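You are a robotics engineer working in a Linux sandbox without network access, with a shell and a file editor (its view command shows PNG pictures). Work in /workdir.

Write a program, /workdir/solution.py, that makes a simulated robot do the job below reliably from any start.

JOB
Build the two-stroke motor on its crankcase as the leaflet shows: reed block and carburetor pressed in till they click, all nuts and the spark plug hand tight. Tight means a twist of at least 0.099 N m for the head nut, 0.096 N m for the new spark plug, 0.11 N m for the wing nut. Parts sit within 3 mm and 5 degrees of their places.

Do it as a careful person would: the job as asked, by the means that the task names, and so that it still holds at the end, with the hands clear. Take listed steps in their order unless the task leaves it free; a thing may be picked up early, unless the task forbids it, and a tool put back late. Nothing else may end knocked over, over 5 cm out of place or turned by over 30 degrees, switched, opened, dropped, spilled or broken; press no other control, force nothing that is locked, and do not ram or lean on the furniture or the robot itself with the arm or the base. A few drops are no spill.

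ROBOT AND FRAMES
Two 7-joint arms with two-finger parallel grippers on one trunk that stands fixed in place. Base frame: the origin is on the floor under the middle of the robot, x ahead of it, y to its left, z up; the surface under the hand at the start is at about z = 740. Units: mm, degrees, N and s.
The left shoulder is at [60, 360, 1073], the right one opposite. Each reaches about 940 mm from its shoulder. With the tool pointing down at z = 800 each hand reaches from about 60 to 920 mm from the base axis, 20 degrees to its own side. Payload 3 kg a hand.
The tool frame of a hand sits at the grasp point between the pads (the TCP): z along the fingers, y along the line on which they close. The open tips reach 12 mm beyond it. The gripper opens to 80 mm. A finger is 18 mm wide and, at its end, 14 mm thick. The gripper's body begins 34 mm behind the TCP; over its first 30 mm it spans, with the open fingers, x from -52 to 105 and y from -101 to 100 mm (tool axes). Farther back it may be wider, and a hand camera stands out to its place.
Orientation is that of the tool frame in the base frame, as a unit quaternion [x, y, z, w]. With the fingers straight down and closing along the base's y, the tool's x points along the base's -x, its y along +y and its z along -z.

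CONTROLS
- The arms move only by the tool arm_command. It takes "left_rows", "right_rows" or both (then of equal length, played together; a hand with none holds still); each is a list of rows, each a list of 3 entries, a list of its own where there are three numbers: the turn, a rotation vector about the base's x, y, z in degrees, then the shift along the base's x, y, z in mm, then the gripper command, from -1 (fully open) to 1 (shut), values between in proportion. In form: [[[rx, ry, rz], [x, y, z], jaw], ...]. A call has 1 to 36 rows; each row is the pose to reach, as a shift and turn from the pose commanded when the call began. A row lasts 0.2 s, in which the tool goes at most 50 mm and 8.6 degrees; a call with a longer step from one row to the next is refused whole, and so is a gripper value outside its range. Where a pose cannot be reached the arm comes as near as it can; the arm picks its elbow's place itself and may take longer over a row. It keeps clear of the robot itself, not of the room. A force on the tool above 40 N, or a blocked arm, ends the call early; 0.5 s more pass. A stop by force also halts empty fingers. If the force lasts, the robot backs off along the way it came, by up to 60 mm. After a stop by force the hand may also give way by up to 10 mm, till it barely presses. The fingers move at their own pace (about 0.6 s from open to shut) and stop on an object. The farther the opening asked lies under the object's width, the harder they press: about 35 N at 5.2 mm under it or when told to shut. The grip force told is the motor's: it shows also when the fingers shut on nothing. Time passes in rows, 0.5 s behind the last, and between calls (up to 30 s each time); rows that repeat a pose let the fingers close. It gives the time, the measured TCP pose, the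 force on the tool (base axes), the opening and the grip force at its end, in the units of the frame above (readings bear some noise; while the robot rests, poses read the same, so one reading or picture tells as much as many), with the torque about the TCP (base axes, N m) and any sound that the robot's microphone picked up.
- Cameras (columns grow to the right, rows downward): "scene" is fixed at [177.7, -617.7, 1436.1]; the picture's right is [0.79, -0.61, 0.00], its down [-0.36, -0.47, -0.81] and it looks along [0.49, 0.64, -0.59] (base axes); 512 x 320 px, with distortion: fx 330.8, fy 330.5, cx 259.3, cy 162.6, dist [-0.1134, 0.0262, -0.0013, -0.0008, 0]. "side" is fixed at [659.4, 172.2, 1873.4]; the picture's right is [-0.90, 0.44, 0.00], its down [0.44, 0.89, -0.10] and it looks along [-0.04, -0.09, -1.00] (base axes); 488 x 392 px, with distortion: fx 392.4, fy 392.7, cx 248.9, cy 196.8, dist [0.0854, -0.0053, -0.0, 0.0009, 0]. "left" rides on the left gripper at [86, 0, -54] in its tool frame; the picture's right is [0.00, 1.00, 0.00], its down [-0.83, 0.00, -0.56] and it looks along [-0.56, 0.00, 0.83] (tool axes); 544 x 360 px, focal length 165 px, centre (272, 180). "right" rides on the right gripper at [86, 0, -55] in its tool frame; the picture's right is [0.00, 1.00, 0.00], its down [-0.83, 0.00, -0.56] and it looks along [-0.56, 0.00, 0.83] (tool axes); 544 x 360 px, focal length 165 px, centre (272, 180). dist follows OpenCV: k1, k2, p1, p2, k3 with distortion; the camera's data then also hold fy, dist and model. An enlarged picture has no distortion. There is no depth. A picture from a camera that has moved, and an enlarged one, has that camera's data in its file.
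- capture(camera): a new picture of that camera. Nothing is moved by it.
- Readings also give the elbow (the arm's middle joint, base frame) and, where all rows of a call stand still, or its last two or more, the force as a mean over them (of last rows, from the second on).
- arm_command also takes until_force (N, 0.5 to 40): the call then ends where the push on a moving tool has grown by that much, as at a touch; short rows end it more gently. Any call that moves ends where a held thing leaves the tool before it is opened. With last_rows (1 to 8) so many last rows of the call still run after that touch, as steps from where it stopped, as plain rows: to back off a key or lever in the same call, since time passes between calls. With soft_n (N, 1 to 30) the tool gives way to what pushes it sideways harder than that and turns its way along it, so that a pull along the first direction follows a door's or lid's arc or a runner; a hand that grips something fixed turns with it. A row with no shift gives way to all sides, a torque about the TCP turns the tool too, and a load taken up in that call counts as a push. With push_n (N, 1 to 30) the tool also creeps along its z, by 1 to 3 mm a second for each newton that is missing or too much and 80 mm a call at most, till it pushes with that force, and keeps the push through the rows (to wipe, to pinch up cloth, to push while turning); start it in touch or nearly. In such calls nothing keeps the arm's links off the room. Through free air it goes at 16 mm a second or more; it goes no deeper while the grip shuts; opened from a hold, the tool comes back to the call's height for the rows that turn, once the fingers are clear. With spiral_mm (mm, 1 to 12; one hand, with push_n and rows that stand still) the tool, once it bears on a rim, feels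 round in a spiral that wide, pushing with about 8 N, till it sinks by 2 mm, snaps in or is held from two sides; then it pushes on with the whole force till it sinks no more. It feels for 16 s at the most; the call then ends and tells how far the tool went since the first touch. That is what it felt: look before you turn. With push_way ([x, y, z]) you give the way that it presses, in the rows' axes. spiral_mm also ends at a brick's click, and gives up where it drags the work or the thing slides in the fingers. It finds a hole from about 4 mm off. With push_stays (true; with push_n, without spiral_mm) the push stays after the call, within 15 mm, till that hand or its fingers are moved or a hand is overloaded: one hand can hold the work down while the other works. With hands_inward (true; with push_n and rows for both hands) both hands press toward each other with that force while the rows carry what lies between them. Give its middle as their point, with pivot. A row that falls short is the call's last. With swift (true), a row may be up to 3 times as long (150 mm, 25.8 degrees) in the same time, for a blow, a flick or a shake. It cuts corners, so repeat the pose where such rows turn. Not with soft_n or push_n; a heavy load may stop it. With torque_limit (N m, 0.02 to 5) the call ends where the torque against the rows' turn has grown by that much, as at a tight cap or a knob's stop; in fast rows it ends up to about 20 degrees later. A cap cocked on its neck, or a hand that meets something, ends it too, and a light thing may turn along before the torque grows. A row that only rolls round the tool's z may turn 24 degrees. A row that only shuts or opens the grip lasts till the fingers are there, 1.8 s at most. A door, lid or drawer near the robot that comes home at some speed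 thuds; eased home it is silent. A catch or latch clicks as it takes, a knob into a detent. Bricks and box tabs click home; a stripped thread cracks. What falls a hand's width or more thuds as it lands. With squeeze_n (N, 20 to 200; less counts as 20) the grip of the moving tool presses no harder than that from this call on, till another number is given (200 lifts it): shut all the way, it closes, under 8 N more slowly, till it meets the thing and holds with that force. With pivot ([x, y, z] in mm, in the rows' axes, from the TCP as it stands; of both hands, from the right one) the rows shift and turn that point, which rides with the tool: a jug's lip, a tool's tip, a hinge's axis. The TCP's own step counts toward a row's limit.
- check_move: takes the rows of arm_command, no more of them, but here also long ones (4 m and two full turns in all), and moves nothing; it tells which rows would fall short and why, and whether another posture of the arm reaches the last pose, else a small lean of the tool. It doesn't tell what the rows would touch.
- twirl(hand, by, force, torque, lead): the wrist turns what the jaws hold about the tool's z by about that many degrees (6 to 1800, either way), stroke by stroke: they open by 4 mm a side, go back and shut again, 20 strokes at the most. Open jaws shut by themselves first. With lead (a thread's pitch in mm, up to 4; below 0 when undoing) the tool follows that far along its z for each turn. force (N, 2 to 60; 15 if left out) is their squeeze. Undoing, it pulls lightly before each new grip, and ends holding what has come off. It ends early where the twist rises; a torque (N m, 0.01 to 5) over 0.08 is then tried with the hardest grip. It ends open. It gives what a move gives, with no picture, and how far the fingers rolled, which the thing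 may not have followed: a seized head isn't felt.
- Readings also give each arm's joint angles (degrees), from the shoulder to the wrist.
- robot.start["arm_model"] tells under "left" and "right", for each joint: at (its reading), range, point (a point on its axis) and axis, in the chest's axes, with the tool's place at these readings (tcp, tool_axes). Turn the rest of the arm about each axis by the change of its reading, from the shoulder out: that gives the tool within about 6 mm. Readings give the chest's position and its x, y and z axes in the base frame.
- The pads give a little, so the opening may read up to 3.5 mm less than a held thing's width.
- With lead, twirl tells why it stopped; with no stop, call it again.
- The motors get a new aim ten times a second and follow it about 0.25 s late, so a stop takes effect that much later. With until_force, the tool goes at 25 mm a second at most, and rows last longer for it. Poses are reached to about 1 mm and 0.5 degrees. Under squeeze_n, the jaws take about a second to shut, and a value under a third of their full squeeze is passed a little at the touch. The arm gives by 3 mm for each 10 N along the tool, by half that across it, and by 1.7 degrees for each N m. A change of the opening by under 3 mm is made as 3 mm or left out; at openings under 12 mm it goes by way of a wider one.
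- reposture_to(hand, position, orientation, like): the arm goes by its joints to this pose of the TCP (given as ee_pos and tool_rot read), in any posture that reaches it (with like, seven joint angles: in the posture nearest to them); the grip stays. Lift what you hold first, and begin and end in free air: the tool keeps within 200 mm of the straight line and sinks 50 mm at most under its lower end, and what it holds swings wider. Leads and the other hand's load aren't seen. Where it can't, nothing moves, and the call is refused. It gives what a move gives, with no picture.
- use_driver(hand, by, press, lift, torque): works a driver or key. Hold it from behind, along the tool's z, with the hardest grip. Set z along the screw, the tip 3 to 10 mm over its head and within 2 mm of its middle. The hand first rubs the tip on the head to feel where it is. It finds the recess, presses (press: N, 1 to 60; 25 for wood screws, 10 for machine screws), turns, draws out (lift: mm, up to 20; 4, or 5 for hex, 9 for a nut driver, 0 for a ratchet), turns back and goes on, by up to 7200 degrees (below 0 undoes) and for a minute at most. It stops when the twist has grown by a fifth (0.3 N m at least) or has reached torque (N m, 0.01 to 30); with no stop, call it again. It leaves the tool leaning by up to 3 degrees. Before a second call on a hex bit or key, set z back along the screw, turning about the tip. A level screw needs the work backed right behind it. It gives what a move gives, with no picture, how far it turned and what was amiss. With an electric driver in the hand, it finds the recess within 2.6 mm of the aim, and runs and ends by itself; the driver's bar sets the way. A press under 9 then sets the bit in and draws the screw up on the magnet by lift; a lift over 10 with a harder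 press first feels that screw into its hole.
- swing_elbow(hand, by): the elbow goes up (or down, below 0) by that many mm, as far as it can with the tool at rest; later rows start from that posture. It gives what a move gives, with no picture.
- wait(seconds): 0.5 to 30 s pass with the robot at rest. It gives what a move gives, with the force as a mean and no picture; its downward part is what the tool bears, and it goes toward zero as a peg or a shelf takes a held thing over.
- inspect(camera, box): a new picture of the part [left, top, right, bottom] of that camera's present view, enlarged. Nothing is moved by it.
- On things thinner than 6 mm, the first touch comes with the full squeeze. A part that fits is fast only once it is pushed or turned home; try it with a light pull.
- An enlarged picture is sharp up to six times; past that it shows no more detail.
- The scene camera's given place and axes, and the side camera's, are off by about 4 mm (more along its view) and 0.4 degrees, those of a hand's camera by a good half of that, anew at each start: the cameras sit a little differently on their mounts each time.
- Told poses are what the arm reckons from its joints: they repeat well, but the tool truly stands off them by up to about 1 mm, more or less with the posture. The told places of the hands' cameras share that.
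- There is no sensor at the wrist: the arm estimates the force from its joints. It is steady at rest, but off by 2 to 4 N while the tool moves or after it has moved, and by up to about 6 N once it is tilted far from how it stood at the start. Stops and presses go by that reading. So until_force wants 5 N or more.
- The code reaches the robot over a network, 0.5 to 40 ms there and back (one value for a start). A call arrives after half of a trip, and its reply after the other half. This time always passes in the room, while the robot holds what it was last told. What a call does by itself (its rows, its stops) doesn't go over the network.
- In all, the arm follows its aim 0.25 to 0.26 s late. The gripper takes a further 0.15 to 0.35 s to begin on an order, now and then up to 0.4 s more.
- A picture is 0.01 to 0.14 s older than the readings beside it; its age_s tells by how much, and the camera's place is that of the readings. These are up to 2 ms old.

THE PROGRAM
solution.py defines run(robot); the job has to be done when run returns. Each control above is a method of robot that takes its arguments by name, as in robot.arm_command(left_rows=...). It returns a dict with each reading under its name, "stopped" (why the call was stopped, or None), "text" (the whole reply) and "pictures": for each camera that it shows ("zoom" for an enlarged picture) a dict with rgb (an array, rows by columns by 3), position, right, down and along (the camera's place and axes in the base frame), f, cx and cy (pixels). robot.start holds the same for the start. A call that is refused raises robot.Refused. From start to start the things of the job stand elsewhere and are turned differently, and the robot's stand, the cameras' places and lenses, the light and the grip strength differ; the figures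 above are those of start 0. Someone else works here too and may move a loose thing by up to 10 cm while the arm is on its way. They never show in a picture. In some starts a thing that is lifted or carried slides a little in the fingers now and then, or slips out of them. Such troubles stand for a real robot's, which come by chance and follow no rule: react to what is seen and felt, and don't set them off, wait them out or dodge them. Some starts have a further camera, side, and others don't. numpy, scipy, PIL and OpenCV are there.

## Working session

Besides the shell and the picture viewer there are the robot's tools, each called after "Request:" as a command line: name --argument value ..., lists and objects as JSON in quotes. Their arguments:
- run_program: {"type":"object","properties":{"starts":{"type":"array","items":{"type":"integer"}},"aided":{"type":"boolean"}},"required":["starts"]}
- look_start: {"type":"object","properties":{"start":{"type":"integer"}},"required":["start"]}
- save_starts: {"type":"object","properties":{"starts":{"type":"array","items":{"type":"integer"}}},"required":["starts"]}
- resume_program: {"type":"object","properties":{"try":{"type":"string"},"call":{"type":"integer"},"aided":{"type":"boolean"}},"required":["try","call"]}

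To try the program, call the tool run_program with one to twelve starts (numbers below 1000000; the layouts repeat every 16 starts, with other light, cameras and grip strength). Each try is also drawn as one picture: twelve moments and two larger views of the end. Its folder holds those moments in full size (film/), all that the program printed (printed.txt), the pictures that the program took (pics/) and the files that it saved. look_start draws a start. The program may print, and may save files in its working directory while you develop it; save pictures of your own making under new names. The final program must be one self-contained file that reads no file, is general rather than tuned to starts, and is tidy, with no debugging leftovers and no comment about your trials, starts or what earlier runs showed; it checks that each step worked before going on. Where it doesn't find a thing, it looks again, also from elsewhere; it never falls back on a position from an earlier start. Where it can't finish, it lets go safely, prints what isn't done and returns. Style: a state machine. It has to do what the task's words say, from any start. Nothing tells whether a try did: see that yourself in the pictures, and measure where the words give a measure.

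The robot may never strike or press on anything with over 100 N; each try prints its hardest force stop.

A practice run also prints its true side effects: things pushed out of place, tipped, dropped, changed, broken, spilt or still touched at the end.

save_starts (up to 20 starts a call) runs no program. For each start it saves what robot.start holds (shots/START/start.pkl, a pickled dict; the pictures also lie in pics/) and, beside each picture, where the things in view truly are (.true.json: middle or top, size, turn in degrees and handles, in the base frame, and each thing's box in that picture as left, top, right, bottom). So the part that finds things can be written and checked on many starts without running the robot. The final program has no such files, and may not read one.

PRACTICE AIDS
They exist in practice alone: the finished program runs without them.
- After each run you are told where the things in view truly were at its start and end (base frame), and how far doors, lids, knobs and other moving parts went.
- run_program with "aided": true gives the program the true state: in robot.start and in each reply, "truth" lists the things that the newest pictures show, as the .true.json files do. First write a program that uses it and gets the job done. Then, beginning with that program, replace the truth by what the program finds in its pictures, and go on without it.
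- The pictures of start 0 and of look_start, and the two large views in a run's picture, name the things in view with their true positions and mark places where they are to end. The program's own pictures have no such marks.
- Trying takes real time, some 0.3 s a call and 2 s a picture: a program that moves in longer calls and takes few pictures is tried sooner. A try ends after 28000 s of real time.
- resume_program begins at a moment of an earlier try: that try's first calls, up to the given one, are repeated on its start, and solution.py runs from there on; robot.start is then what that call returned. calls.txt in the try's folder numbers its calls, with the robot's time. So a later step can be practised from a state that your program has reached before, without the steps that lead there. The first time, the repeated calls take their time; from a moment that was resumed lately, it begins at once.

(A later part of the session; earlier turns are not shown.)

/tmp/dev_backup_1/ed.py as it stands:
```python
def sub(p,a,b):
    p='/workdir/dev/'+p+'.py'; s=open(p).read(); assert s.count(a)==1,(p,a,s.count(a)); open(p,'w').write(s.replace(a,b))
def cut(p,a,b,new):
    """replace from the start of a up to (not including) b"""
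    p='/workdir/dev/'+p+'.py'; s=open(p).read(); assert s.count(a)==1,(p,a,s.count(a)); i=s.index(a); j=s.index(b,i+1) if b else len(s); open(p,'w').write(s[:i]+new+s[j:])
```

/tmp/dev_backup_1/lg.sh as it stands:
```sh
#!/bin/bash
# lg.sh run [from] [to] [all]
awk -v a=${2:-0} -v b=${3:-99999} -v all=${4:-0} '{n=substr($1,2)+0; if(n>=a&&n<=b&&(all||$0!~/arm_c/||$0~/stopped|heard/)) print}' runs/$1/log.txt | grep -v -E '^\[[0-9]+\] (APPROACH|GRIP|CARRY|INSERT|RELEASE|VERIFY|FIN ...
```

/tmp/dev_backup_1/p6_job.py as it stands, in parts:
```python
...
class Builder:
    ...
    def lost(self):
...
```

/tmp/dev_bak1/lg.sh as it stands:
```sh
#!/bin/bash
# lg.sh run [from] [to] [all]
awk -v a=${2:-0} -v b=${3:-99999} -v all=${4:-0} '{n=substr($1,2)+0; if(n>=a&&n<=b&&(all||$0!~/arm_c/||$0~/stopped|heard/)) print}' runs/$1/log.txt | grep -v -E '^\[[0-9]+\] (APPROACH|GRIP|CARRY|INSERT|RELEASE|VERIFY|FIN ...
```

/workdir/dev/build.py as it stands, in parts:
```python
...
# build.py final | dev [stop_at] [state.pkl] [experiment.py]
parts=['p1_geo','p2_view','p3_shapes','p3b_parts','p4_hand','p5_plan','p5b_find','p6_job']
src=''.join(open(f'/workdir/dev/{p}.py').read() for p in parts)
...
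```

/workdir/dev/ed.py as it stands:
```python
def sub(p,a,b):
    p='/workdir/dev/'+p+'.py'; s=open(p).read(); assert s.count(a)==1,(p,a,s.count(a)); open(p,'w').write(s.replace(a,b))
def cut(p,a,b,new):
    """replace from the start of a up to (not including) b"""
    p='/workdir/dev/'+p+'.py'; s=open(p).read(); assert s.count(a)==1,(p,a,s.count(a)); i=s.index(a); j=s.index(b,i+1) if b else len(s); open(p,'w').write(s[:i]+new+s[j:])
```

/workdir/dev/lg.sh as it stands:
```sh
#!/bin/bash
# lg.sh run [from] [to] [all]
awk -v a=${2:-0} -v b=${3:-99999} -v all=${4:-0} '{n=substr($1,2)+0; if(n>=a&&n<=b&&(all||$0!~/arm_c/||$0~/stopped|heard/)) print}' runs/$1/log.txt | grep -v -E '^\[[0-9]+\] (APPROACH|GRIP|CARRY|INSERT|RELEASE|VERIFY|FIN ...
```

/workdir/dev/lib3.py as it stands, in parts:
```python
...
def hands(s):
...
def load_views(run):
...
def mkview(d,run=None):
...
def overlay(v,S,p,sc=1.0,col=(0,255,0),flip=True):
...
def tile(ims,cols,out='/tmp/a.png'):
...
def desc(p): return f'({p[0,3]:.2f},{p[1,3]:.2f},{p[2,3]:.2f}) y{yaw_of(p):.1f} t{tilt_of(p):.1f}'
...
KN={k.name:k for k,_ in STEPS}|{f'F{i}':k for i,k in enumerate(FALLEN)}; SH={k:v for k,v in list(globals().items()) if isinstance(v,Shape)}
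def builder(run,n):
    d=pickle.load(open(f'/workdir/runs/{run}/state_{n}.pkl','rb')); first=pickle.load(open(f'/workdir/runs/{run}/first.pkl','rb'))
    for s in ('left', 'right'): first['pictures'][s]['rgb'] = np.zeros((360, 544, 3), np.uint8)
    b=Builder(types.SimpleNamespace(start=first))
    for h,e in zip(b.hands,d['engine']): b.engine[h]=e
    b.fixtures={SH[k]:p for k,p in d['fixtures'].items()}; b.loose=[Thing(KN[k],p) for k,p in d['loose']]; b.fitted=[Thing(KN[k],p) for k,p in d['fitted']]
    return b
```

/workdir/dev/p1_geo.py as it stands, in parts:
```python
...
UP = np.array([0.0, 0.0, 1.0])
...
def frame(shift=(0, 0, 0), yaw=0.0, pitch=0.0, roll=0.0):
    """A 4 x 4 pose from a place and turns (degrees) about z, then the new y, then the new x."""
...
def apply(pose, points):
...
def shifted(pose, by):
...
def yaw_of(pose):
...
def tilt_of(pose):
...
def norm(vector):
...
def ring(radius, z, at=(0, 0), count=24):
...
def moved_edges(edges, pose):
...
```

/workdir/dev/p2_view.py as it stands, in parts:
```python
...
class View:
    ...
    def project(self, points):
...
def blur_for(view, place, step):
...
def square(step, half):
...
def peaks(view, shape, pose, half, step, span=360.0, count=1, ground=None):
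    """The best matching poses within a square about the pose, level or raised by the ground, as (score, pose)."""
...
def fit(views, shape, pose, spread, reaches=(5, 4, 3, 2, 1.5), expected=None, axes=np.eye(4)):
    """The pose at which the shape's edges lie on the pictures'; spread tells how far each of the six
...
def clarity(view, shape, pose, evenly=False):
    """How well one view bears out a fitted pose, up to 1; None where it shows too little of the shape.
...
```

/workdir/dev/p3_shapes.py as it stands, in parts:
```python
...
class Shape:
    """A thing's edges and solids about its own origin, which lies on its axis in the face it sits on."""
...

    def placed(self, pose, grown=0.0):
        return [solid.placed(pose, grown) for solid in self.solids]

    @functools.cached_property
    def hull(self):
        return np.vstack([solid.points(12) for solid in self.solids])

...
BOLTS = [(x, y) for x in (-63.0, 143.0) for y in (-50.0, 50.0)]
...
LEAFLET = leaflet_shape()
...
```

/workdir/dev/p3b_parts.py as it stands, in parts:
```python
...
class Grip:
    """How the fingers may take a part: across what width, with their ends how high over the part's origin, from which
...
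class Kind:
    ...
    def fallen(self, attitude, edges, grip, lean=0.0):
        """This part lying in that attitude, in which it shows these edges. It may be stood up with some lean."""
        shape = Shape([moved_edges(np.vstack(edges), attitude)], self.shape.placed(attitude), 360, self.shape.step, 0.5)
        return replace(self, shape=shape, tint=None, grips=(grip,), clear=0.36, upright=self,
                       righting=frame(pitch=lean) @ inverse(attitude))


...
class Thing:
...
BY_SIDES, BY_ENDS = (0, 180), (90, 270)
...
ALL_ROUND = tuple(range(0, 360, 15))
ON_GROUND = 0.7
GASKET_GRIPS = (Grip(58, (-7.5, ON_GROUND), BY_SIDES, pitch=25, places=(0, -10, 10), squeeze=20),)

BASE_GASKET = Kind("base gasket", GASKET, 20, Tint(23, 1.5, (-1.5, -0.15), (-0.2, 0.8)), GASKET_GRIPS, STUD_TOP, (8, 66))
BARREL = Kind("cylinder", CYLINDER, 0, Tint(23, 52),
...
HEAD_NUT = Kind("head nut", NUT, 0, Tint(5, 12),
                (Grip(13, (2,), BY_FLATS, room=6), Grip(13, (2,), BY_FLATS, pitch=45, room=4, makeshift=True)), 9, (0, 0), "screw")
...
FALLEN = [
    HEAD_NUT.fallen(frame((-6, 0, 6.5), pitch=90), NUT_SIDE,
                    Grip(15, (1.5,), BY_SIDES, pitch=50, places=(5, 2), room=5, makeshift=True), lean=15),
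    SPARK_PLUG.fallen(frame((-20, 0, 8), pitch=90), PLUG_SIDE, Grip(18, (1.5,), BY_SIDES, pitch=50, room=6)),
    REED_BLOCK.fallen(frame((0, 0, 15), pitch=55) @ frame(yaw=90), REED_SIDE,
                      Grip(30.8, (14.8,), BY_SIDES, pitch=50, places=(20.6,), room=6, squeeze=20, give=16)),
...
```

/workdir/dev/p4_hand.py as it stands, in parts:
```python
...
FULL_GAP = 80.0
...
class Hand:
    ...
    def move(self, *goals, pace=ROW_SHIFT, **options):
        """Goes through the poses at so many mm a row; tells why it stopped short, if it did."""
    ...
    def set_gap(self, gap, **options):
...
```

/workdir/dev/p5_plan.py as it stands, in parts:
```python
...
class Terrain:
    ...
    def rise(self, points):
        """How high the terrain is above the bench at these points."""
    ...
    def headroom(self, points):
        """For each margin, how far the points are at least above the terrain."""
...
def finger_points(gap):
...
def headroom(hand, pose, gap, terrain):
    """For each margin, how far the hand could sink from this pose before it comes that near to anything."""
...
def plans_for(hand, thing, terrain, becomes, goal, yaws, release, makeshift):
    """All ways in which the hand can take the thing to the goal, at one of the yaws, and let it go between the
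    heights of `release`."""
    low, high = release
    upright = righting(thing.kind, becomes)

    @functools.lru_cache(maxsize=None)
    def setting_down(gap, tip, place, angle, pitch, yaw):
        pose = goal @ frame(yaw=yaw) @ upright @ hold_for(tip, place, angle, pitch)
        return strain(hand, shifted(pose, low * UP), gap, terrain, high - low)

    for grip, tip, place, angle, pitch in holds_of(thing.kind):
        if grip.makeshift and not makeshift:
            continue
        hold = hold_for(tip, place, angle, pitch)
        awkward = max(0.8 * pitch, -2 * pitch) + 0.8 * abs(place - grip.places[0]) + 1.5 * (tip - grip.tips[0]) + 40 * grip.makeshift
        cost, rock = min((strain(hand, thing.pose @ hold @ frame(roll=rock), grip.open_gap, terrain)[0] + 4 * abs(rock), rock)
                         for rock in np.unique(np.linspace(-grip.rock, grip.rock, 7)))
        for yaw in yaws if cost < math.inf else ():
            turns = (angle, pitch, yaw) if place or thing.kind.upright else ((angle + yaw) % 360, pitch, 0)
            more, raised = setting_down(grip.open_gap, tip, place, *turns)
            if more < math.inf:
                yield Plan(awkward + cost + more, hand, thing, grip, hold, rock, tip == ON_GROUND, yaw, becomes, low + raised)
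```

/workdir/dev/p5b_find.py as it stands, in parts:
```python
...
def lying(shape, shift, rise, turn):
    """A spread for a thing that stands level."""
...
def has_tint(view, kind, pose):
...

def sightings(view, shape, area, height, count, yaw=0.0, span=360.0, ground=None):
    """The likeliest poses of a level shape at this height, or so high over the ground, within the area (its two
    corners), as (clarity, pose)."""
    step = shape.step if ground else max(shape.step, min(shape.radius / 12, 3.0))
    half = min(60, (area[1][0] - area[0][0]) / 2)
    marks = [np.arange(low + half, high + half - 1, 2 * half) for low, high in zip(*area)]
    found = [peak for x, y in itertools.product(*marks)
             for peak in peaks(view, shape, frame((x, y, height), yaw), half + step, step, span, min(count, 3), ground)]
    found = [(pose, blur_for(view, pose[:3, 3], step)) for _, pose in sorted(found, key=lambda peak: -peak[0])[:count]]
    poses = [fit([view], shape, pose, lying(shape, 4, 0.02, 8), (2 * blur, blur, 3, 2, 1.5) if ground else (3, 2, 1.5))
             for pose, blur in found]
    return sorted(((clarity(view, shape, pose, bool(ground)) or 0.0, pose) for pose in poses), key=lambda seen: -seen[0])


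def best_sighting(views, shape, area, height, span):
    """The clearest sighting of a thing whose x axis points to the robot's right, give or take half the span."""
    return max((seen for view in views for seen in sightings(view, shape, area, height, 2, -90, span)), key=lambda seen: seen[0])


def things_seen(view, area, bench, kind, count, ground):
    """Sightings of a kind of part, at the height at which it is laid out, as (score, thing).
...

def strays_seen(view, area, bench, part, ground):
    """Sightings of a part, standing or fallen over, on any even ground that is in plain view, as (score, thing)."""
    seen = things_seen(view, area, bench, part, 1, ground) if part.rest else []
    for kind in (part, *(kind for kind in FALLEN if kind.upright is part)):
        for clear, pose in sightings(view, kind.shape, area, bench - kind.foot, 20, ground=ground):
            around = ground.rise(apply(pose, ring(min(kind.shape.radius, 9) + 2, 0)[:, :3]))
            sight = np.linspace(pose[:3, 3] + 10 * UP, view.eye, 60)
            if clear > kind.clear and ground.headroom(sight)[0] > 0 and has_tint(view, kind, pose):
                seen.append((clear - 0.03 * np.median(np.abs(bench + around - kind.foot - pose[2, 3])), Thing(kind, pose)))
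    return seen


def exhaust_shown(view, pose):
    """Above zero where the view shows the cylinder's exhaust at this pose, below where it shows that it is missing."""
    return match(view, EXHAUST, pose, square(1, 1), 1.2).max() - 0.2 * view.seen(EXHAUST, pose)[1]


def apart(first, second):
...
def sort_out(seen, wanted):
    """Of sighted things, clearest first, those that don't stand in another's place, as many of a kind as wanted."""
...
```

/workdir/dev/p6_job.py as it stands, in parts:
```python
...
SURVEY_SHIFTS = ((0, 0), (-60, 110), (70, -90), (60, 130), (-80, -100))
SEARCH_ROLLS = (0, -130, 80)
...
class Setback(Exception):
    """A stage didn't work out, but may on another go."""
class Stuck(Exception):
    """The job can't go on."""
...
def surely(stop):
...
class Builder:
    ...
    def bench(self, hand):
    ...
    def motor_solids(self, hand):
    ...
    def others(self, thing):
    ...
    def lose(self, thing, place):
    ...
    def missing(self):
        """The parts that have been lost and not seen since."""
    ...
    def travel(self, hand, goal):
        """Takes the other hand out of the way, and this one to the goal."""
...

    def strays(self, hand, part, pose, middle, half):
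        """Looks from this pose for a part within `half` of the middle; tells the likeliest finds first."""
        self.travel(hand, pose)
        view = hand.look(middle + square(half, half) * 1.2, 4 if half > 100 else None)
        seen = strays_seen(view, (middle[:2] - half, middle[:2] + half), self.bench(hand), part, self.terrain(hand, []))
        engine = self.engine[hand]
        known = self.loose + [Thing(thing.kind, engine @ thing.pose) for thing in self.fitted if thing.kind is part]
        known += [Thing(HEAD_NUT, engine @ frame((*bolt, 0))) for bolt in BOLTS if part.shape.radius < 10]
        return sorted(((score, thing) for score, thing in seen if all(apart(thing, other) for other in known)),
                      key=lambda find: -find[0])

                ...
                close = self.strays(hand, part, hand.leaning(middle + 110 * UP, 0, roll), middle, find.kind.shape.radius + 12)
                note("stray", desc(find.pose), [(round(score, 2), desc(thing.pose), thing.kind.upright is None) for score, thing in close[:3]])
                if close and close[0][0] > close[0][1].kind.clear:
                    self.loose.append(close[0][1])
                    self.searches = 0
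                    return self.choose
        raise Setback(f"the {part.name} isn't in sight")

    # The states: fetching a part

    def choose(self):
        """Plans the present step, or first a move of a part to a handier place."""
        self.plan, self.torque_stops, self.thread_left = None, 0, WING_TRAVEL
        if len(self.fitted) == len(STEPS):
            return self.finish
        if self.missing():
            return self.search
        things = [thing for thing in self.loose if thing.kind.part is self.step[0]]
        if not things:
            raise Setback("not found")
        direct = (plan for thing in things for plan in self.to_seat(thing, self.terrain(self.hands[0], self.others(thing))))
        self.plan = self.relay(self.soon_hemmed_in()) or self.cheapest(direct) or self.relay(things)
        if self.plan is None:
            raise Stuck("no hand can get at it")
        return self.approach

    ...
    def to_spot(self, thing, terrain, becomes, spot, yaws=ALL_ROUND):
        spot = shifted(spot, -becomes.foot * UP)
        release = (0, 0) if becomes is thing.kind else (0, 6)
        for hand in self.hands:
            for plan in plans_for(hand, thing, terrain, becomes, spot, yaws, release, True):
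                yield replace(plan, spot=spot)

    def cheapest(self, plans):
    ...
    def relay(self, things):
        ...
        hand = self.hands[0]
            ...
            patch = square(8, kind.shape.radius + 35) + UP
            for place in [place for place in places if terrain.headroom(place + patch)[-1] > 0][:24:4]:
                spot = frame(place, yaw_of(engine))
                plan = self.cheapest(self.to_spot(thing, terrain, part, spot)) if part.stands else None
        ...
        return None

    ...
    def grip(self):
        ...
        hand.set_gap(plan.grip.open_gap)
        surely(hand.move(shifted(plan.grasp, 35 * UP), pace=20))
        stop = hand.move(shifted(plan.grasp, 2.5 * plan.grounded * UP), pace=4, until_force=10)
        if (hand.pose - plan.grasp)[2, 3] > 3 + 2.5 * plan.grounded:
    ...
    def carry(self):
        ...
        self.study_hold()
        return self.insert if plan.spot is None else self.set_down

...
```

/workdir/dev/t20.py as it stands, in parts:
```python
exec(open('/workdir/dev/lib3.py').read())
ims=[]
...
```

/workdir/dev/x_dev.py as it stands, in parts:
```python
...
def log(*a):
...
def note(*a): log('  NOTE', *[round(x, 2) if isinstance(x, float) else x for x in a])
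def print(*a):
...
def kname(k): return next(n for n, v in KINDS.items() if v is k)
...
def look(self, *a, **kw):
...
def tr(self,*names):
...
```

View /tmp/a.png

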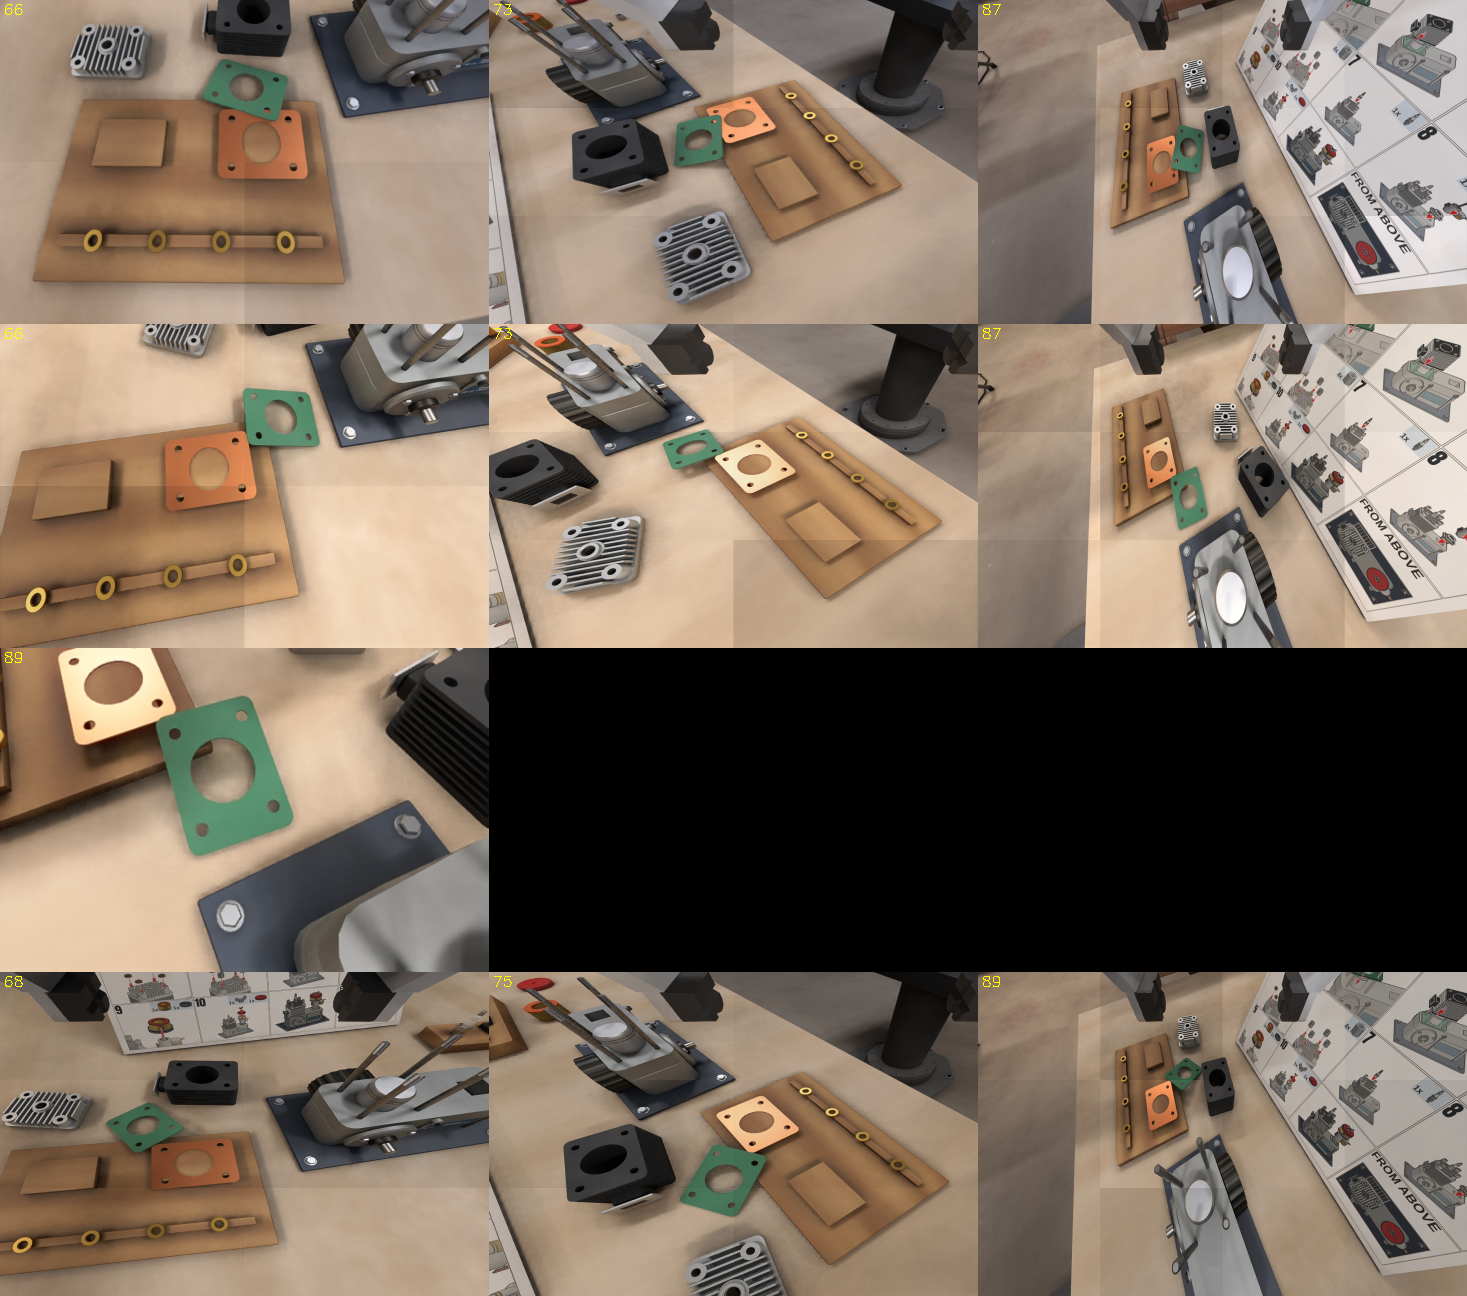

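```bash
cd /workdir; ls runs/048_start0/*.pkl; cat > dev/e4.py <<'EOF'

def stage(self,*names):
    for n in names:
        r=getattr(self,n)()
    return r
def bare_spot(self,thing,skip=0,border=35):
    h0=self.hands[0]; terrain=self.terrain(h0,self.others(thing)); E=self.engine[h0]; bench=self.bench(h0)
    places=[np.array([E[0,3]-back,y,bench]) for back in range(110,201,15) for y in range(-400,401,20)]
    places.sort(key=lambda p:max(norm((p-h.shoulder)[:2]) for h in self.hands))
    patch=square(8,thing.kind.shape.radius+border)+UP
    return [p for p in places if terrain.headroom(p+patch)[-1]>0][skip], terrain
def plan_to(self,thing,becomes,release=None):
    p,terrain=bare_spot(self,thing); spot=shifted(frame(p,yaw_of(self.engine[self.hands[0]])),-becomes.foot*UP)
    plans=[replace(q,spot=spot) for h in self.hands for q in plans_for(h,thing,terrain,becomes,spot,ALL_ROUND,release or (0,12),True)]
    self.plan=q=self.cheapest(plans)
    log('PLAN',q.hand.side,round(q.cost),'hold',desc(q.hold@frame(pitch=180)),'grounded',q.grounded,'rel',q.release)
def EXPERIMENT(self):
    for name in ('base gasket','washer'):
        thing=next(t for t in self.loose if t.kind.name==name); nm=name.split()[-1]
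        try:
            plan_to(self,thing,thing.kind); stage(self,'approach','grip','carry','set_down'); self.hands[0].robot.capture(camera=self.plan.hand.side); tr(self,nm)
        except Setback as why: log('FAILED first',why); break
        for k in range(3):
            try:
                plan_to(self,thing,thing.kind); stage(self,'approach','grip'); tr(self,nm); log('LIFTED',self.plan.hand.gap); stage(self,'carry','set_down')
            except Setback as why:
                log('FAILED',why); tr(self,nm); self.held=None; h=self.plan.hand; h.set_gap(self.plan.grip.open_gap); h.move(shifted(h.pose,50*UP))
    return None
EOF
python dev/build.py dev 99 runs/048_start0/state_43.pkl dev/e4.py
```

```text
runs/048_start0/first.pkl
runs/048_start0/state_105.pkl
runs/048_start0/state_165.pkl
runs/048_start0/state_43.pkl
runs/048_start0/state_61.pkl
runs/048_start0/views.pkl
2004 lines
```

Request:
resume_program --try "048_start0" --call 43 --aided true

```text
start 0: the program ran to its end; ended at 195 s after 86 calls; force stops 0; side effects: none; picture: runs/049_start0/film.png
truly, at the start (base frame, mm): base gasket middle [676.0, 365.0, 761.0], turned -98.0 degrees; finned cylinder middle [785.0, 240.0, 766.0], turned -101.0 degrees; head gasket middle [659.0, 246.0, 761.0], turned -98.0 degrees; cylinder head middle [776.0, 393.0, 754.0], turned -99.0 degrees; head washer middle [607.0, 390.0, 760.0], turned -98.0 degrees; head washer middle [599.0, 340.0, 760.0], turned -98.0 degrees; head washer middle [592.0, 291.0, 760.0], turned -98.0 degrees; head washer middle [585.0, 241.0, 760.0], turned -98.0 degrees; filter dish middle [754.0, -153.0, 745.0], turned -104.0 degrees; pleated filter middle [804.0, -238.0, 754.0], turned -108.0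 degrees; filter cover middle [721.0, -350.0, 745.0], turned -101.0 degrees; head nut middle [603.0, -137.0, 746.0], turned -53.0 degrees; head nut middle [674.0, -187.0, 746.0], turned -42.0 degrees; head nut middle [648.0, -97.0, 746.0], turned -31.0 degrees; head nut middle [614.0, -288.0, 746.0], turned -33.0 degrees; new spark plug middle [929.0, -164.0, 789.0], turned -106.0 degrees
truly, at the end (base frame, mm): base gasket middle [535.0, -3.0, 741.0], turned -30.0 degrees; finned cylinder middle [785.0, 240.0, 766.0], turned -101.0 degrees; head gasket middle [659.0, 246.0, 761.0], turned -98.0 degrees; cylinder head middle [776.0, 393.0, 754.0], turned -99.0 degrees; head washer middle [607.0, 390.0, 760.0], turned -98.0 degrees; head washer middle [599.0, 340.0, 760.0], turned -98.0 degrees; head washer middle [535.0, 0.0, 742.0], turned -38.0 degrees; filter dish middle [754.0, -153.0, 745.0], turned -104.0 degrees; pleated filter middle [804.0, -238.0, 754.0], turned -108.0 degrees; filter cover middle [721.0, -350.0, 745.0], turned -101.0 degrees; head nut middle [603.0, -137.0, 746.0], turned -53.0 degrees; head nut middle [674.0, -187.0, 746.0], turned -42.0 degrees; head nut middle [648.0, -97.0, 746.0], turned -31.0 degrees; head nut middle [614.0, -288.0, 746.0], turned -33.0 degrees; new spark plug middle [929.0, -164.0, 789.0], turned -106.0 degrees; reed block middle [910.0, -227.0, 766.0], turned -106.0 degrees
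[129] Traceback (most recent call last):
  File "solution.py", line 1967, in run
    _run(robot)
    ~~~~^^^^^^^
  File "solution.py", line 1846, in run
    Builder(robot).run()
    ~~~~~~~~~~~~~~~~~~^^
  File "solution.py", line 1225, in run
    state = state()
  File "solution.py", line 2000, in EXPERIMENT
    plan_to(self,thing,thing.kind); stage(self,'approach','grip'); tr(self,nm); log('LIFTED',self.plan.hand.gap); stage(self,'carry','set_down')
    ~~~~~~~^^^^^^^^^^^^^^^^^^^^^^^
  File "solution.py", line 1991, in plan_to
    log('PLAN',q.hand.side,round(q.cost),'hold',desc(q.hold@frame(pitch=180)),'grounded',q.grounded,'rel',q.release)
               ^^^^^^
AttributeError: 'NoneType' object has no attribute 'hand'
```

```bash
cd /workdir; W=220 dev/lg.sh 049_start0 43 130 1 | cut -c1-220 | tail -75
```

```text
[76] arm_c l 1 [536.0, 0.3, 752.6] F [-2.1, -0.3, 0.6] M [0.18, -0.15, -0.03] gap 74.2 0.0 t 120.0 
[77] arm_c l 5 [536.2, 0.3, 792.1] F [-0.4, -1.4, -0.3] M [0.22, -0.01, -0.04] gap 74.2 0.0 t 121.5 
[77] PLAN left 13 hold (0.00,0.00,12.70) y180.0 t0.0 grounded True rel 0.0
[78] arm_c l 3 [535.9, 0.6, 827.5] F [-0.9, -1.1, -0.7] M [0.12, 0.0, 0.01] gap 80.0 0.0 t 124.9 
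[79] fit 9 approach GASKET (536.48,-0.26,739.92) y149.7 t0.0 moved [0.37 -0.5 0.04 -0. -0. -0.08] [0.82]
[80] arm_c l 1 [535.9, 0.6, 827.4] F [-0.9, -1.2, -0.4] M [0.13, -0.01, 0.03] gap 73.9 0.2 t 126.2 
[81] arm_c l 2 [536.6, 0.0, 788.4] F [-0.9, -0.5, 0.5] M [0.13, -0.14, 0.0] gap 73.9 0.1 t 127.1 
[82] arm_c l 9 {'until_force': 10} [536.4, -0.4, 755.0] F [-1.2, -1.3, 1.5] M [0.27, -0.22, 0.04] gap 73.9 0.0 t 129.4 
[83] fit 10 grip GASKET (535.99,0.03,740.24) y149.7 t0.0 moved [-0.5 0.29 0.32 -0. -0. 0.03] [0.77]
[84] arm_c l 6 {'until_force': 6} [536.4, -0.5, 752.5] F [-1.0, -0.9, 1.8] M [0.18, -0.25, 0.03] gap 73.9 0.1 t 131.3 stopped in row 6 (left hand): the force on the tool changed by as much as was asked; the commanded pos
[85] arm_c l 3 {'push_n': 4, 'push_way': [-0.0, -0.0, -1.0]} [536.5, -0.5, 752.5] F [-1.3, -0.7, 4.5] M [0.11, -0.24, 0.03] gap 73.9 0.1 t 132.4 
[86] arm_c l 1 {'squeeze_n': 20, 'push_n': 4, 'push_way': [-0.0, -0.0, -1.0]} [536.4, -0.4, 752.5] F [-0.8, -0.7, 4.4] M [0.17, -0.26, 0.04] gap 57.0 16.8 t 134.4 
[86] NOTE before [0.56 0.17 12.44] plan [0. 0. 12.7]
[87] arm_c l 5 [535.7, -0.3, 776.7] F [-0.3, -0.7, 0.3] M [0.21, 0.0, -0.21] gap 57.3 17.4 t 135.9 
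[88] fit 11 study_hold GASKET (535.39,-0.33,764.16) y149.7 t0.2 moved [0.09 -0.1 -0.3 -0.09 0.12 -0.13] [0.77]
[88] NOTE held [0.43 -0.04 12.74] slid [-0.13 -0.04 0.3 ] [0.14 0.06 0.13] 0.77
[88] TRUTH ('base gasket', [535.0, 0.0, 765.0], -30.0, 0, [764.0, 766.0]) ('head gasket', [659.0, 246.0, 761.0], -98.0, 0, [760.0, 762.0])
[88] LIFTED 57.3
[89] arm_c l 3 [536.1, -0.2, 786.9] F [-0.4, -0.3, 0.7] M [0.15, -0.02, 0.02] gap 57.0 16.8 t 137.3 
[90] fit 12 study_hold GASKET (535.84,0.11,774.37) y150.0 t0.1 moved [0.02 -0.02 -0.01 -0.01 -0.01 0.02] [0.78]
[90] NOTE held [0.4 -0.04 12.74] slid [-0.02 -0. 0.01] [0. -0.02 -0.02] 0.78
[90] SET_DOWN base gasket 0
[91] arm_c l 1 [536.3, -0.1, 776.3] F [0.1, -0.1, 1.4] M [0.02, 0.09, -0.08] gap 57.0 17.1 t 138.3 
[92] arm_c l 18 {'until_force': 6} [536.3, -0.3, 752.7] F [0.1, 0.0, 1.3] M [0.27, -0.02, 0.06] gap 57.0 17.4 t 142.6 stopped in row 18 (left hand): the force on the tool changed by as much as was asked; the commanded po
[93] arm_c l 1 [536.3, -0.4, 752.7] F [-0.5, -0.5, 0.7] M [0.3, -0.02, -0.01] gap 74.2 0.0 t 143.8 
[94] arm_c l 5 [536.0, -0.1, 792.6] F [-1.0, -0.8, 0.1] M [0.23, -0.02, -0.03] gap 74.2 0.0 t 145.3 
[94] PLAN left 13 hold (0.00,0.00,12.70) y180.0 t0.0 grounded True rel 0.0
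[95] arm_c l 3 [536.2, -0.3, 827.5] F [-1.0, -0.3, 0.6] M [0.09, -0.08, -0.06] gap 80.0 0.0 t 148.8 
[96] fit 13 approach GASKET (536.01,-0.36,739.90) y150.1 t0.0 moved [0.08 -0.3 0.03 -0. -0. -0. ] [0.82]
[97] arm_c l 1 [536.3, -0.2, 827.5] F [-1.0, 0.0, 1.2] M [0.04, -0.12, -0.05] gap 73.9 0.0 t 149.8 
[98] arm_c l 2 [535.6, 0.3, 787.4] F [-0.7, 0.1, 1.3] M [-0.07, -0.03, -0.08] gap 73.9 0.1 t 150.8 
[99] arm_c l 9 {'until_force': 10} [535.7, -0.6, 754.7] F [-1.6, 0.5, 1.7] M [0.1, -0.02, 0.05] gap 73.9 0.1 t 153.1 
[100] fit 14 grip GASKET (535.88,-0.19,740.30) y150.1 t0.0 moved [-0.13 0.17 0.4 -0. -0. 0.02] [0.78]
[101] arm_c l 6 {'until_force': 6} [535.4, -0.6, 752.7] F [-2.2, 0.5, 2.4] M [0.11, -0.08, -0.01] gap 73.9 0.0 t 155.2 stopped in row 6 (left hand): the force on the tool changed by as much as was asked; the commanded po
[102] arm_c l 3 {'push_n': 4, 'push_way': [-0.0, -0.0, -1.0]} [535.4, -0.6, 752.7] F [-2.2, 0.6, 4.1] M [0.06, -0.05, -0.01] gap 73.9 0.0 t 156.3 
[103] arm_c l 1 {'squeeze_n': 20, 'push_n': 4, 'push_way': [-0.0, -0.0, -1.0]} [535.8, -0.1, 752.6] F [-1.6, -0.1, 4.1] M [0.12, -0.15, -0.04] gap 57.0 16.9 t 158.2 
[103] NOTE before [0.05 0.6 12.63] plan [0. 0. 12.7]
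[104] arm_c l 5 [536.4, -0.1, 777.4] F [-0.9, -0.6, -0.3] M [0.24, -0.1, 0.01] gap 57.0 17.0 t 159.8 
[105] fit 15 study_hold GASKET (536.66,-0.38,764.96) y149.4 t0.1 moved [0.39 -0.27 0.06 0.09 -0.08 -0.68] [0.77]
[105] NOTE held [-0.42 -0.04 12.57] slid [-0.47 -0.04 -0.06] [-0.12 -0.03 0.68] 0.77
[105] TRUTH ('base gasket', [536.0, 0.0, 765.0], -31.0, 0, [765.0, 766.0]) ('head gasket', [659.0, 246.0, 761.0], -98.0, 0, [760.0, 762.0])
[105] LIFTED 57.0
[106] arm_c l 3 [535.8, 0.4, 786.5] F [-0.8, -0.9, -0.2] M [0.04, -0.14, -0.13] gap 57.0 17.0 t 161.2 
[107] fit 16 study_hold GASKET (536.36,0.31,774.05) y150.2 t0.1 moved [0.02 -0.01 -0.02 -0. -0.01 0.01] [0.77]
[107] NOTE held [-0.45 -0.03 12.59] slid [-0.02 0.01 0.02] [-0. -0.01 -0.01] 0.77
[107] SET_DOWN base gasket 0
[108] arm_c l 1 [535.4, 0.7, 775.2] F [-0.7, -0.6, 0.8] M [0.11, 0.02, -0.02] gap 57.0 17.2 t 162.1 
[109] arm_c l 18 {'until_force': 6} [535.8, -0.0, 752.4] F [-0.7, 0.6, 1.5] M [-0.04, -0.13, 0.12] gap 57.0 17.3 t 166.5 stopped in row 18 (left hand): the force on the tool changed by as much as was asked; the commanded
[110] arm_c l 1 [535.8, -0.1, 752.4] F [-0.6, 0.0, 0.6] M [0.02, -0.14, 0.11] gap 74.2 0.1 t 167.6 
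[111] arm_c l 5 [535.0, 0.3, 792.4] F [-0.6, -1.0, -0.2] M [0.17, 0.04, -0.1] gap 74.2 0.0 t 169.2 
[111] PLAN left 7 hold (0.00,0.00,5.70) y-90.0 t0.0 grounded False rel 8.100005330822569
[112] arm_c l 15 [593.3, 290.9, 839.1] F [-1.7, -0.3, -0.3] M [0.03, -0.17, -0.05] gap 80.0 0.1 t 174.1 
[113] fit 17 approach WASHER (592.78,289.82,757.87) y-0.0 t0.0 moved [0.22 -0.13 -0. 0. -0. 0. ] [0.82]
[114] arm_c l 1 [593.3, 290.7, 839.1] F [-1.7, -0.4, -0.4] M [0.03, -0.16, -0.06] gap 26.2 0.1 t 177.4 
[115] arm_c l 3 [593.3, 289.9, 798.5] F [-0.9, -0.7, 0.2] M [0.08, 0.0, 0.01] gap 26.2 0.1 t 178.5 
[116] arm_c l 9 {'until_force': 10} [593.2, 289.4, 764.0] F [-0.1, -1.1, 0.4] M [0.34, 0.12, -0.05] gap 26.2 0.0 t 180.9 
[117] fit 18 grip WASHER (592.88,290.50,758.18) y-0.0 t0.0 moved [0.1 0.68 0.3 -0. -0. -0. ] [0.74]
[118] arm_c l 1 {'until_force': 8} [592.1, 290.2, 764.0] F [0.1, -1.3, 0.1] M [0.38, 0.12, -0.06] gap 26.2 0.1 t 181.8 
[119] fit 19 grip WASHER (593.06,290.48,758.08) y-0.0 t0.0 moved [0.18 -0.02 -0.1 -0. -0. -0. ] [0.76]
[120] arm_c l 1 {'squeeze_n': 200.0} [592.9, 290.9, 763.4] F [0.1, -1.4, 0.1] M [0.38, 0.16, -0.19] gap 13.1 35.0 t 183.0 
[120] NOTE before [0.13 0.68 6.04] plan [0. 0. 5.7]
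[121] arm_c l 5 [593.0, 290.9, 788.0] F [-0.6, -0.8, -0.2] M [0.2, -0.17, -0.09] gap 13.1 34.9 t 184.6 
[122] fit 20 study_hold WASHER (592.85,291.60,783.23) y-0.0 t1.8 moved [-0.17 -0.01 1.19 -0.36 1.77 0. ] [0.64]
[122] NOTE held [0.12 -0.17 4.85] slid [-0.01 -0.17 -1.19] [1.77 -0.36 -0. ] 0.64
[123] arm_c l 14 [535.9, -0.3, 779.6] F [-1.0, 0.0, 1.3] M [0.05, -0.04, -0.1] gap 13.1 34.9 t 188.2 
[124] fit 21 study_hold WASHER (535.76,-0.10,775.02) y59.9 t0.6 moved [0.04 0.02 -0.03 0.61 0.36 0.02] [0.7]
[124] NOTE held [0.1 -0.13 4.89] slid [-0.02 0.04 0.04] [-0.35 0.62 0. ] 0.7
[124] SET_DOWN base gasket 0
[125] arm_c l 1 [535.4, -0.0, 769.1] F [-0.9, -0.3, 0.7] M [0.19, -0.05, 0.12] gap 13.1 35.0 t 189.1 
[126] arm_c l 19 {'until_force': 6} [536.0, -0.4, 754.7] F [-0.5, 0.0, 1.6] M [0.2, 0.05, 0.13] gap 13.1 35.4 t 192.4 stopped in row 13 (left hand): the force on the tool changed by as much as was asked; the commanded po
[127] arm_c l 1 [536.0, -0.3, 754.9] F [-0.6, 0.1, 1.2] M [0.2, 0.03, 0.12] gap 25.9 0.0 t 193.3 
[128] arm_c l 5 [535.7, 0.3, 794.6] F [-0.7, -1.3, 0.5] M [0.28, -0.07, -0.06] gap 26.2 0.1 t 194.9 
[129] TRUTH ('head washer', [607.0, 390.0, 760.0], -98.0, 0, [758.0, 762.0]) ('head washer', [599.0, 340.0, 760.0], -98.0, 0, [758.0, 762.0]) ('head washer', [535.0, 0.0, 742.0], -38.0, 0, [740.0, 744.0]) ('head washer',
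[129] PRINT Traceback (most recent call last):
[129] END 132
```

```bash
cd /workdir; cp -r dev /tmp/dev_bak2; cat > /tmp/ed2.py <<'EOF'
exec(open('/workdir/dev/ed.py').read())
# shapes
sub('p3_shapes','''    def placed(self, pose, grown=0.0):
        return [solid.placed(pose, grown) for solid in self.solids]
''','''    def placed(self, pose, grown=0.0):
        return [solid.placed(pose, grown) for solid in self.solids]

    def tipped(self, attitude, edges, usual_share):
        return Shape([moved_edges(np.vstack(edges), attitude)], self.placed(attitude), 360, self.step, usual_share)
''')
sub('p3b_parts','''        shape = Shape([moved_edges(np.vstack(edges), attitude)], self.shape.placed(attitude), 360, self.shape.step, 0.5)
        return replace(self, shape=shape, tint=None, grips=(grip,), clear=0.36, upright=self,''','''        return replace(self, shape=self.shape.tipped(attitude, edges, 0.5), tint=None, grips=(grip,), clear=0.36, upright=self,''')
sub('p3b_parts','''GASKET_GRIPS = (Grip(58, (-7.5, ON_GROUND), BY_SIDES, pitch=25, places=(0, -10, 10), squeeze=20),)''',
'''GASKET_GRIPS = (Grip(58, (-7.5, -2.5, ON_GROUND), BY_SIDES, pitch=25, places=(0, -10, 10), squeeze=20),
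                Grip(58, (-2.5, ON_GROUND), BY_SIDES, pitch=45, places=(-22, 22), room=4, squeeze=20, makeshift=True),
                Grip(23.4, (-2.5, ON_GROUND), BY_ENDS, pitch=45, places=(-27.3, 27.3), room=3, squeeze=20, makeshift=True))''')
# plans
sub('p5_plan','''        for yaw in yaws if cost < math.inf else ():
''','''        grasp = thing.pose @ hold @ frame(roll=rock)
        if cost == math.inf or terrain.headroom(apply(grasp, finger_points(grip.width + 5)))[0] < 1:
            continue
        grounded = tip <= ON_GROUND and terrain.headroom(apply(grasp, finger_points(grip.open_gap)))[0] < 4
        for yaw in yaws:
''')
sub('p5_plan','rock, tip == ON_GROUND, yaw','rock, grounded, yaw')
sub('p5_plan','0.8 * abs(place - grip.places[0])','0.8 * (abs(place) - abs(grip.places[0]))')
# finder
cut('p5b_find','def sightings(','def best_sighting','''def peaks_within(view, shape, area, height, step, count, yaw=0.0, span=360.0, ground=None):
    """The best matching poses within the area (its two corners), so many for each patch of it, as (score, pose)."""
    half = min(60, (area[1][0] - area[0][0]) / 2)
    marks = [np.arange(low + half, high + half - 1, 2 * half) for low, high in zip(*area)]
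    return [peak for x, y in itertools.product(*marks)
            for peak in peaks(view, shape, frame((x, y, height), yaw), half + step, step, span, count, ground)]


def sightings(view, shape, area, height, count, yaw=0.0, span=360.0):
    """The likeliest poses of a level shape at this height within the area, as (clarity, pose)."""
    step = max(shape.step, min(shape.radius / 12, 3.0))
    found = sorted(peaks_within(view, shape, area, height, step, min(count, 3), yaw, span), key=lambda peak: -peak[0])
    poses = [fit([view], shape, pose, lying(shape, 4, 0.02, 8), (3, 2, 1.5)) for _, pose in found[:count]]
    return sorted(((clarity(view, shape, pose) or 0.0, pose) for pose in poses), key=lambda seen: -seen[0])


''')
cut('p5b_find','def strays_seen(','def exhaust_shown','''def propped(kind):
    """The attitudes in which a broad part may lean on something."""
    shape = kind.shape
    return [frame((0, 0, 0.7 * shape.radius * math.sin(math.radians(tilt))), pitch=tilt) @ frame(yaw=way)
            for tilt in (16, 32) for way in range(0, shape.period or 1, 45) if shape.radius > 23 and kind.stands and not kind.upright]


def stray_poses(views, kind, area, bench, ground):
    """The likeliest poses of a kind of part that lies anywhere on the ground within the area."""
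    shape, leans = kind.shape, propped(kind)
    for view in views:
        found = peaks_within(view, shape, area, bench - kind.foot, shape.step, 3, ground=ground)
        leaning = [(score, pose @ lean) for lean in leans for score, pose in
                   peaks_within(view, shape.tipped(lean, [shape.edges], shape.usual_share), area, bench, 1.5 * shape.step, 1, ground=ground)]
        spread = np.array([8, 8, 6, 6, 6, 8]) if leans or len(views) > 1 else lying(shape, 4, 0.02, 8)
        for some, count in ((found, 20), (leaning, 10)):
            for _, pose in sorted(some, key=lambda peak: -peak[0])[:count]:
                blur = blur_for(view, pose[:3, 3], shape.step)
                pose = fit([view], shape, pose, spread, (2 * blur, blur, 3, 2, 1.5))
                yield fit(views, shape, pose, spread, (10, 7, 5, 3, 2, 1.5)) if len(views) > 1 else pose


def strays_seen(views, area, bench, part, ground):
    """Sightings of a part, standing, leaning or fallen over, as (score, thing).
    One that would float over the ground or sink into it scores less."""
    seen = things_seen(views[0], area, bench, part, 1, ground) if part.rest else []
    for kind in (part, *(kind for kind in FALLEN if kind.upright is part)):
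        for pose in stray_poses(views, kind, area, bench, ground):
            showing = [(view, clarity(view, kind.shape, pose, evenly=True)) for view in views]
            showing = [(clear, has_tint(view, kind, pose)) for view, clear in showing if clear is not None]
            clear, tinted = np.mean(showing or [(0, 0)], axis=0)
            around = bench + ground.rise(apply(pose, ring(min(kind.shape.radius, 9) + 2, 0)[:, :3]))
            afloat = np.median(np.abs(around - kind.foot - pose[2, 3])) - kind.shape.radius * math.sin(math.radians(tilt_of(pose)))
            if clear > kind.clear and tinted >= 0.5:
                seen.append((clear - 0.03 * max(0.0, afloat - 1), Thing(kind, pose)))
    return seen


''')
cut('p6_job','    def strays(self','    # The states: fetching a part','''    def strays(self, hand, part, poses, middle, half):
        """Looks from these poses for a part within `half` of the middle; tells the likeliest finds first."""
        views, engine = [], self.engine[hand]
        for pose in poses:
            self.travel(hand, pose)
            views.append(hand.look(middle + square(half, half) * 1.2, 4 if half > 100 else None))
            views[-1].blockers += self.motor_solids(hand) + LEAFLET.placed(self.fixtures[LEAFLET])
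        seen = strays_seen(views, (middle[:2] - half, middle[:2] + half), self.bench(hand), part, self.terrain(hand, self.loose))
        known = [thing for thing in self.loose if thing.kind.part.tint.red == part.tint.red]
        known += [Thing(thing.kind, engine @ thing.pose) for thing in self.fitted if thing.kind is part]
        known += [Thing(HEAD_NUT, engine @ frame((*bolt, 0))) for bolt in BOLTS if part.shape.radius < 10]
        return sorted(((score, thing) for score, thing in seen if all(apart(thing, other) for other in known)),
                      key=lambda find: -find[0])

    def search(self):
        """Looks round the place where a part was lost, each time from elsewhere, and then closely at what it finds."""
        part = self.missing()[0]
        place = self.lost[part]
        hand = min(self.hands, key=lambda hand: norm(place - hand.shoulder))
        hand.asked_gap = FULL_GAP
        for roll in SEARCH_ROLLS:
            over = place + (*SURVEY_SHIFTS[self.searches % len(SURVEY_SHIFTS)], 260)
            finds = self.strays(hand, part, [hand.leaning(over, 0, roll)], place, 120 if self.searches < 2 else 240)
            self.searches += 1
            for find in sort_out(finds, [part] * 3):
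                middle = find.pose[:3, 3]
                poses = [hand.leaning(middle + 110 * UP, 0, roll) for roll in sorted(SEARCH_ROLLS)]
                close = self.strays(hand, part, poses, middle, find.kind.shape.radius + 12)
                note("stray", desc(find.pose), [(round(score, 2), desc(thing.pose), kname(thing.kind)) for score, thing in close[:3]])
                if close and close[0][0] > close[0][1].kind.clear:
                    self.loose.append(close[0][1])
                    self.searches = 0
                    return self.choose
        raise Setback(f"the {part.name} isn't in sight")

''')
sub('p6_job','''        release = (0, 0) if becomes is thing.kind else (0, 6)
''','')
sub('p6_job','spot, yaws, release, True)','spot, yaws, (0, 10), True)')
sub('p6_job','''            raise Stuck("no hand can get at it")''','''            self.lose(things[0], things[0].pose[:3, 3])
            raise Setback("no hand can get at it")''')
sub('p6_job','''            for place in [place for place in places if terrain.headroom(place + patch)[-1] > 0][:24:4]:
''','''            bare = [place for place in places if terrain.headroom(place + patch)[-1] > 0
                    and all(apart(Thing(kind, frame(place)), other) for other in self.others(thing))]
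            for place in bare[:24:4]:
''')
sub('p6_job','surely(hand.move(shifted(plan.grasp, 35 * UP), pace=20))','surely(hand.move(shifted(plan.grasp, 35 * thing.pose[:3, 2]), pace=20))')
EOF
python /tmp/ed2.py; python dev/build.py dev; cat > dev/t22.py <<'EOF'
# t22.py run state part views(list or a-b) x y half [joint]
exec(open('/workdir/dev/lib3.py').read())
run=sys.argv[1]; L=load_views('/workdir/runs/'+run); b=builder(run,int(sys.argv[2])); h=b.hands[0]; part=KN[sys.argv[3]]
g=b.terrain(h,b.loose); mid=np.array([float(sys.argv[5]),float(sys.argv[6])]); half=float(sys.argv[7]); ims=[]
ns=[n for a in sys.argv[4].split(',') for n in L if int(a.split('-')[0])<=n<=int(a.split('-')[-1])]
for group in ([ns] if len(sys.argv)>8 else [[n] for n in ns]):
    vs=[mkview(L[n][3]) for n in group]
    for v in vs: v.blockers+=b.motor_solids(h)
    t=time.time(); seen=strays_seen(vs,(mid-half,mid+half),b.bench(h),part,g); seen.sort(key=lambda x:-x[0])
    print(group,round(time.time()-t),[(round(float(c),2),[k for k,q in KN.items() if q is th.kind][0][:4],desc(th.pose)) for c,th in seen[:3]])
    for c,th in seen[:1]:
      for v in vs:
        im=overlay(v,th.kind.shape,th.pose,1.5,flip=False); px=v.project(th.pose[:3,3])*1.5
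        im=cv2.getRectSubPix(im,(300,300),tuple(map(float,px))); cv2.putText(im,f'{group} {c:.2f}',(5,20),0,.6,(0,0,255),2); ims.append(im)
if ims: tile(ims,5,'/tmp/a.png')
EOF
(python dev/t22.py 048_start0 61 "base gasket" 62-87 700 260 120 &  python dev/t22.py 048_start9 61 "base gasket" 62-89 720 220 120; wait); python dev/t22.py 048_start2 61 "base gasket" 62-89 700 260 120
```

```text
2017 lines
[66] 6 [(0.79, 'base', '(715.67,249.26,751.62) y63.1 t18.2'), (0.79, 'base', '(715.59,249.29,751.86) y63.1 t18.3'), (0.79, 'base', '(715.60,249.28,751.82) y63.1 t18.3')]
[73] 6 [(0.75, 'base', '(714.37,249.22,752.47) y63.3 t19.0'), (0.75, 'base', '(714.42,248.95,752.03) y63.3 t18.8'), (0.75, 'base', '(714.45,248.80,751.78) y63.3 t18.8')]
[87] 7 [(0.8, 'base', '(715.14,250.76,751.73) y-116.6 t18.5'), (0.8, 'base', '(715.13,250.77,751.67) y63.4 t18.5'), (0.8, 'base', '(715.15,250.64,751.98) y63.5 t18.9')]
[68] 6 [(0.78, 'base', '(771.43,298.87,750.80) y29.4 t16.6'), (0.78, 'base', '(771.42,298.87,750.81) y29.4 t16.6'), (0.78, 'base', '(771.44,298.88,750.76) y-150.7 t16.5')]
[75] 6 [(0.82, 'base', '(771.70,298.96,750.31) y-150.5 t16.4'), (0.82, 'base', '(771.73,298.89,750.13) y-150.5 t16.3'), (0.82, 'base', '(771.73,298.89,750.16) y29.5 t16.3')]
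[89] 7 [(0.66, 'base', '(772.01,302.41,747.00) y29.4 t15.6'), (0.66, 'base', '(771.84,300.52,749.33) y29.7 t16.0'), (0.66, 'base', '(771.82,300.30,749.61) y29.7 t16.1')]
[66] 6 [(0.81, 'base', '(710.66,209.02,748.83) y84.8 t15.5'), (0.81, 'base', '(710.62,209.04,748.97) y-95.1 t15.6'), (0.81, 'base', '(710.54,209.10,749.21) y-95.1 t15.7')]
[73] 6 [(0.72, 'base', '(710.05,208.61,749.46) y84.9 t16.1'), (0.71, 'base', '(710.06,208.58,749.40) y-95.1 t16.1'), (0.71, 'base', '(710.07,208.53,749.33) y-95.1 t16.1')]
[87] 6 [(0.83, 'base', '(710.24,209.74,750.21) y-95.1 t16.8'), (0.83, 'base', '(710.24,209.79,750.05) y84.9 t16.8'), (0.83, 'base', '(710.24,209.76,750.12) y-95.1 t17.1')]
[89] 5 [(0.82, 'base', '(710.08,209.82,750.50) y-95.0 t16.1'), (0.82, 'base', '(710.06,209.79,750.59) y-95.1 t15.7'), (0.82, 'base', '(710.06,209.77,750.64) y-95.1 t15.6')]
```

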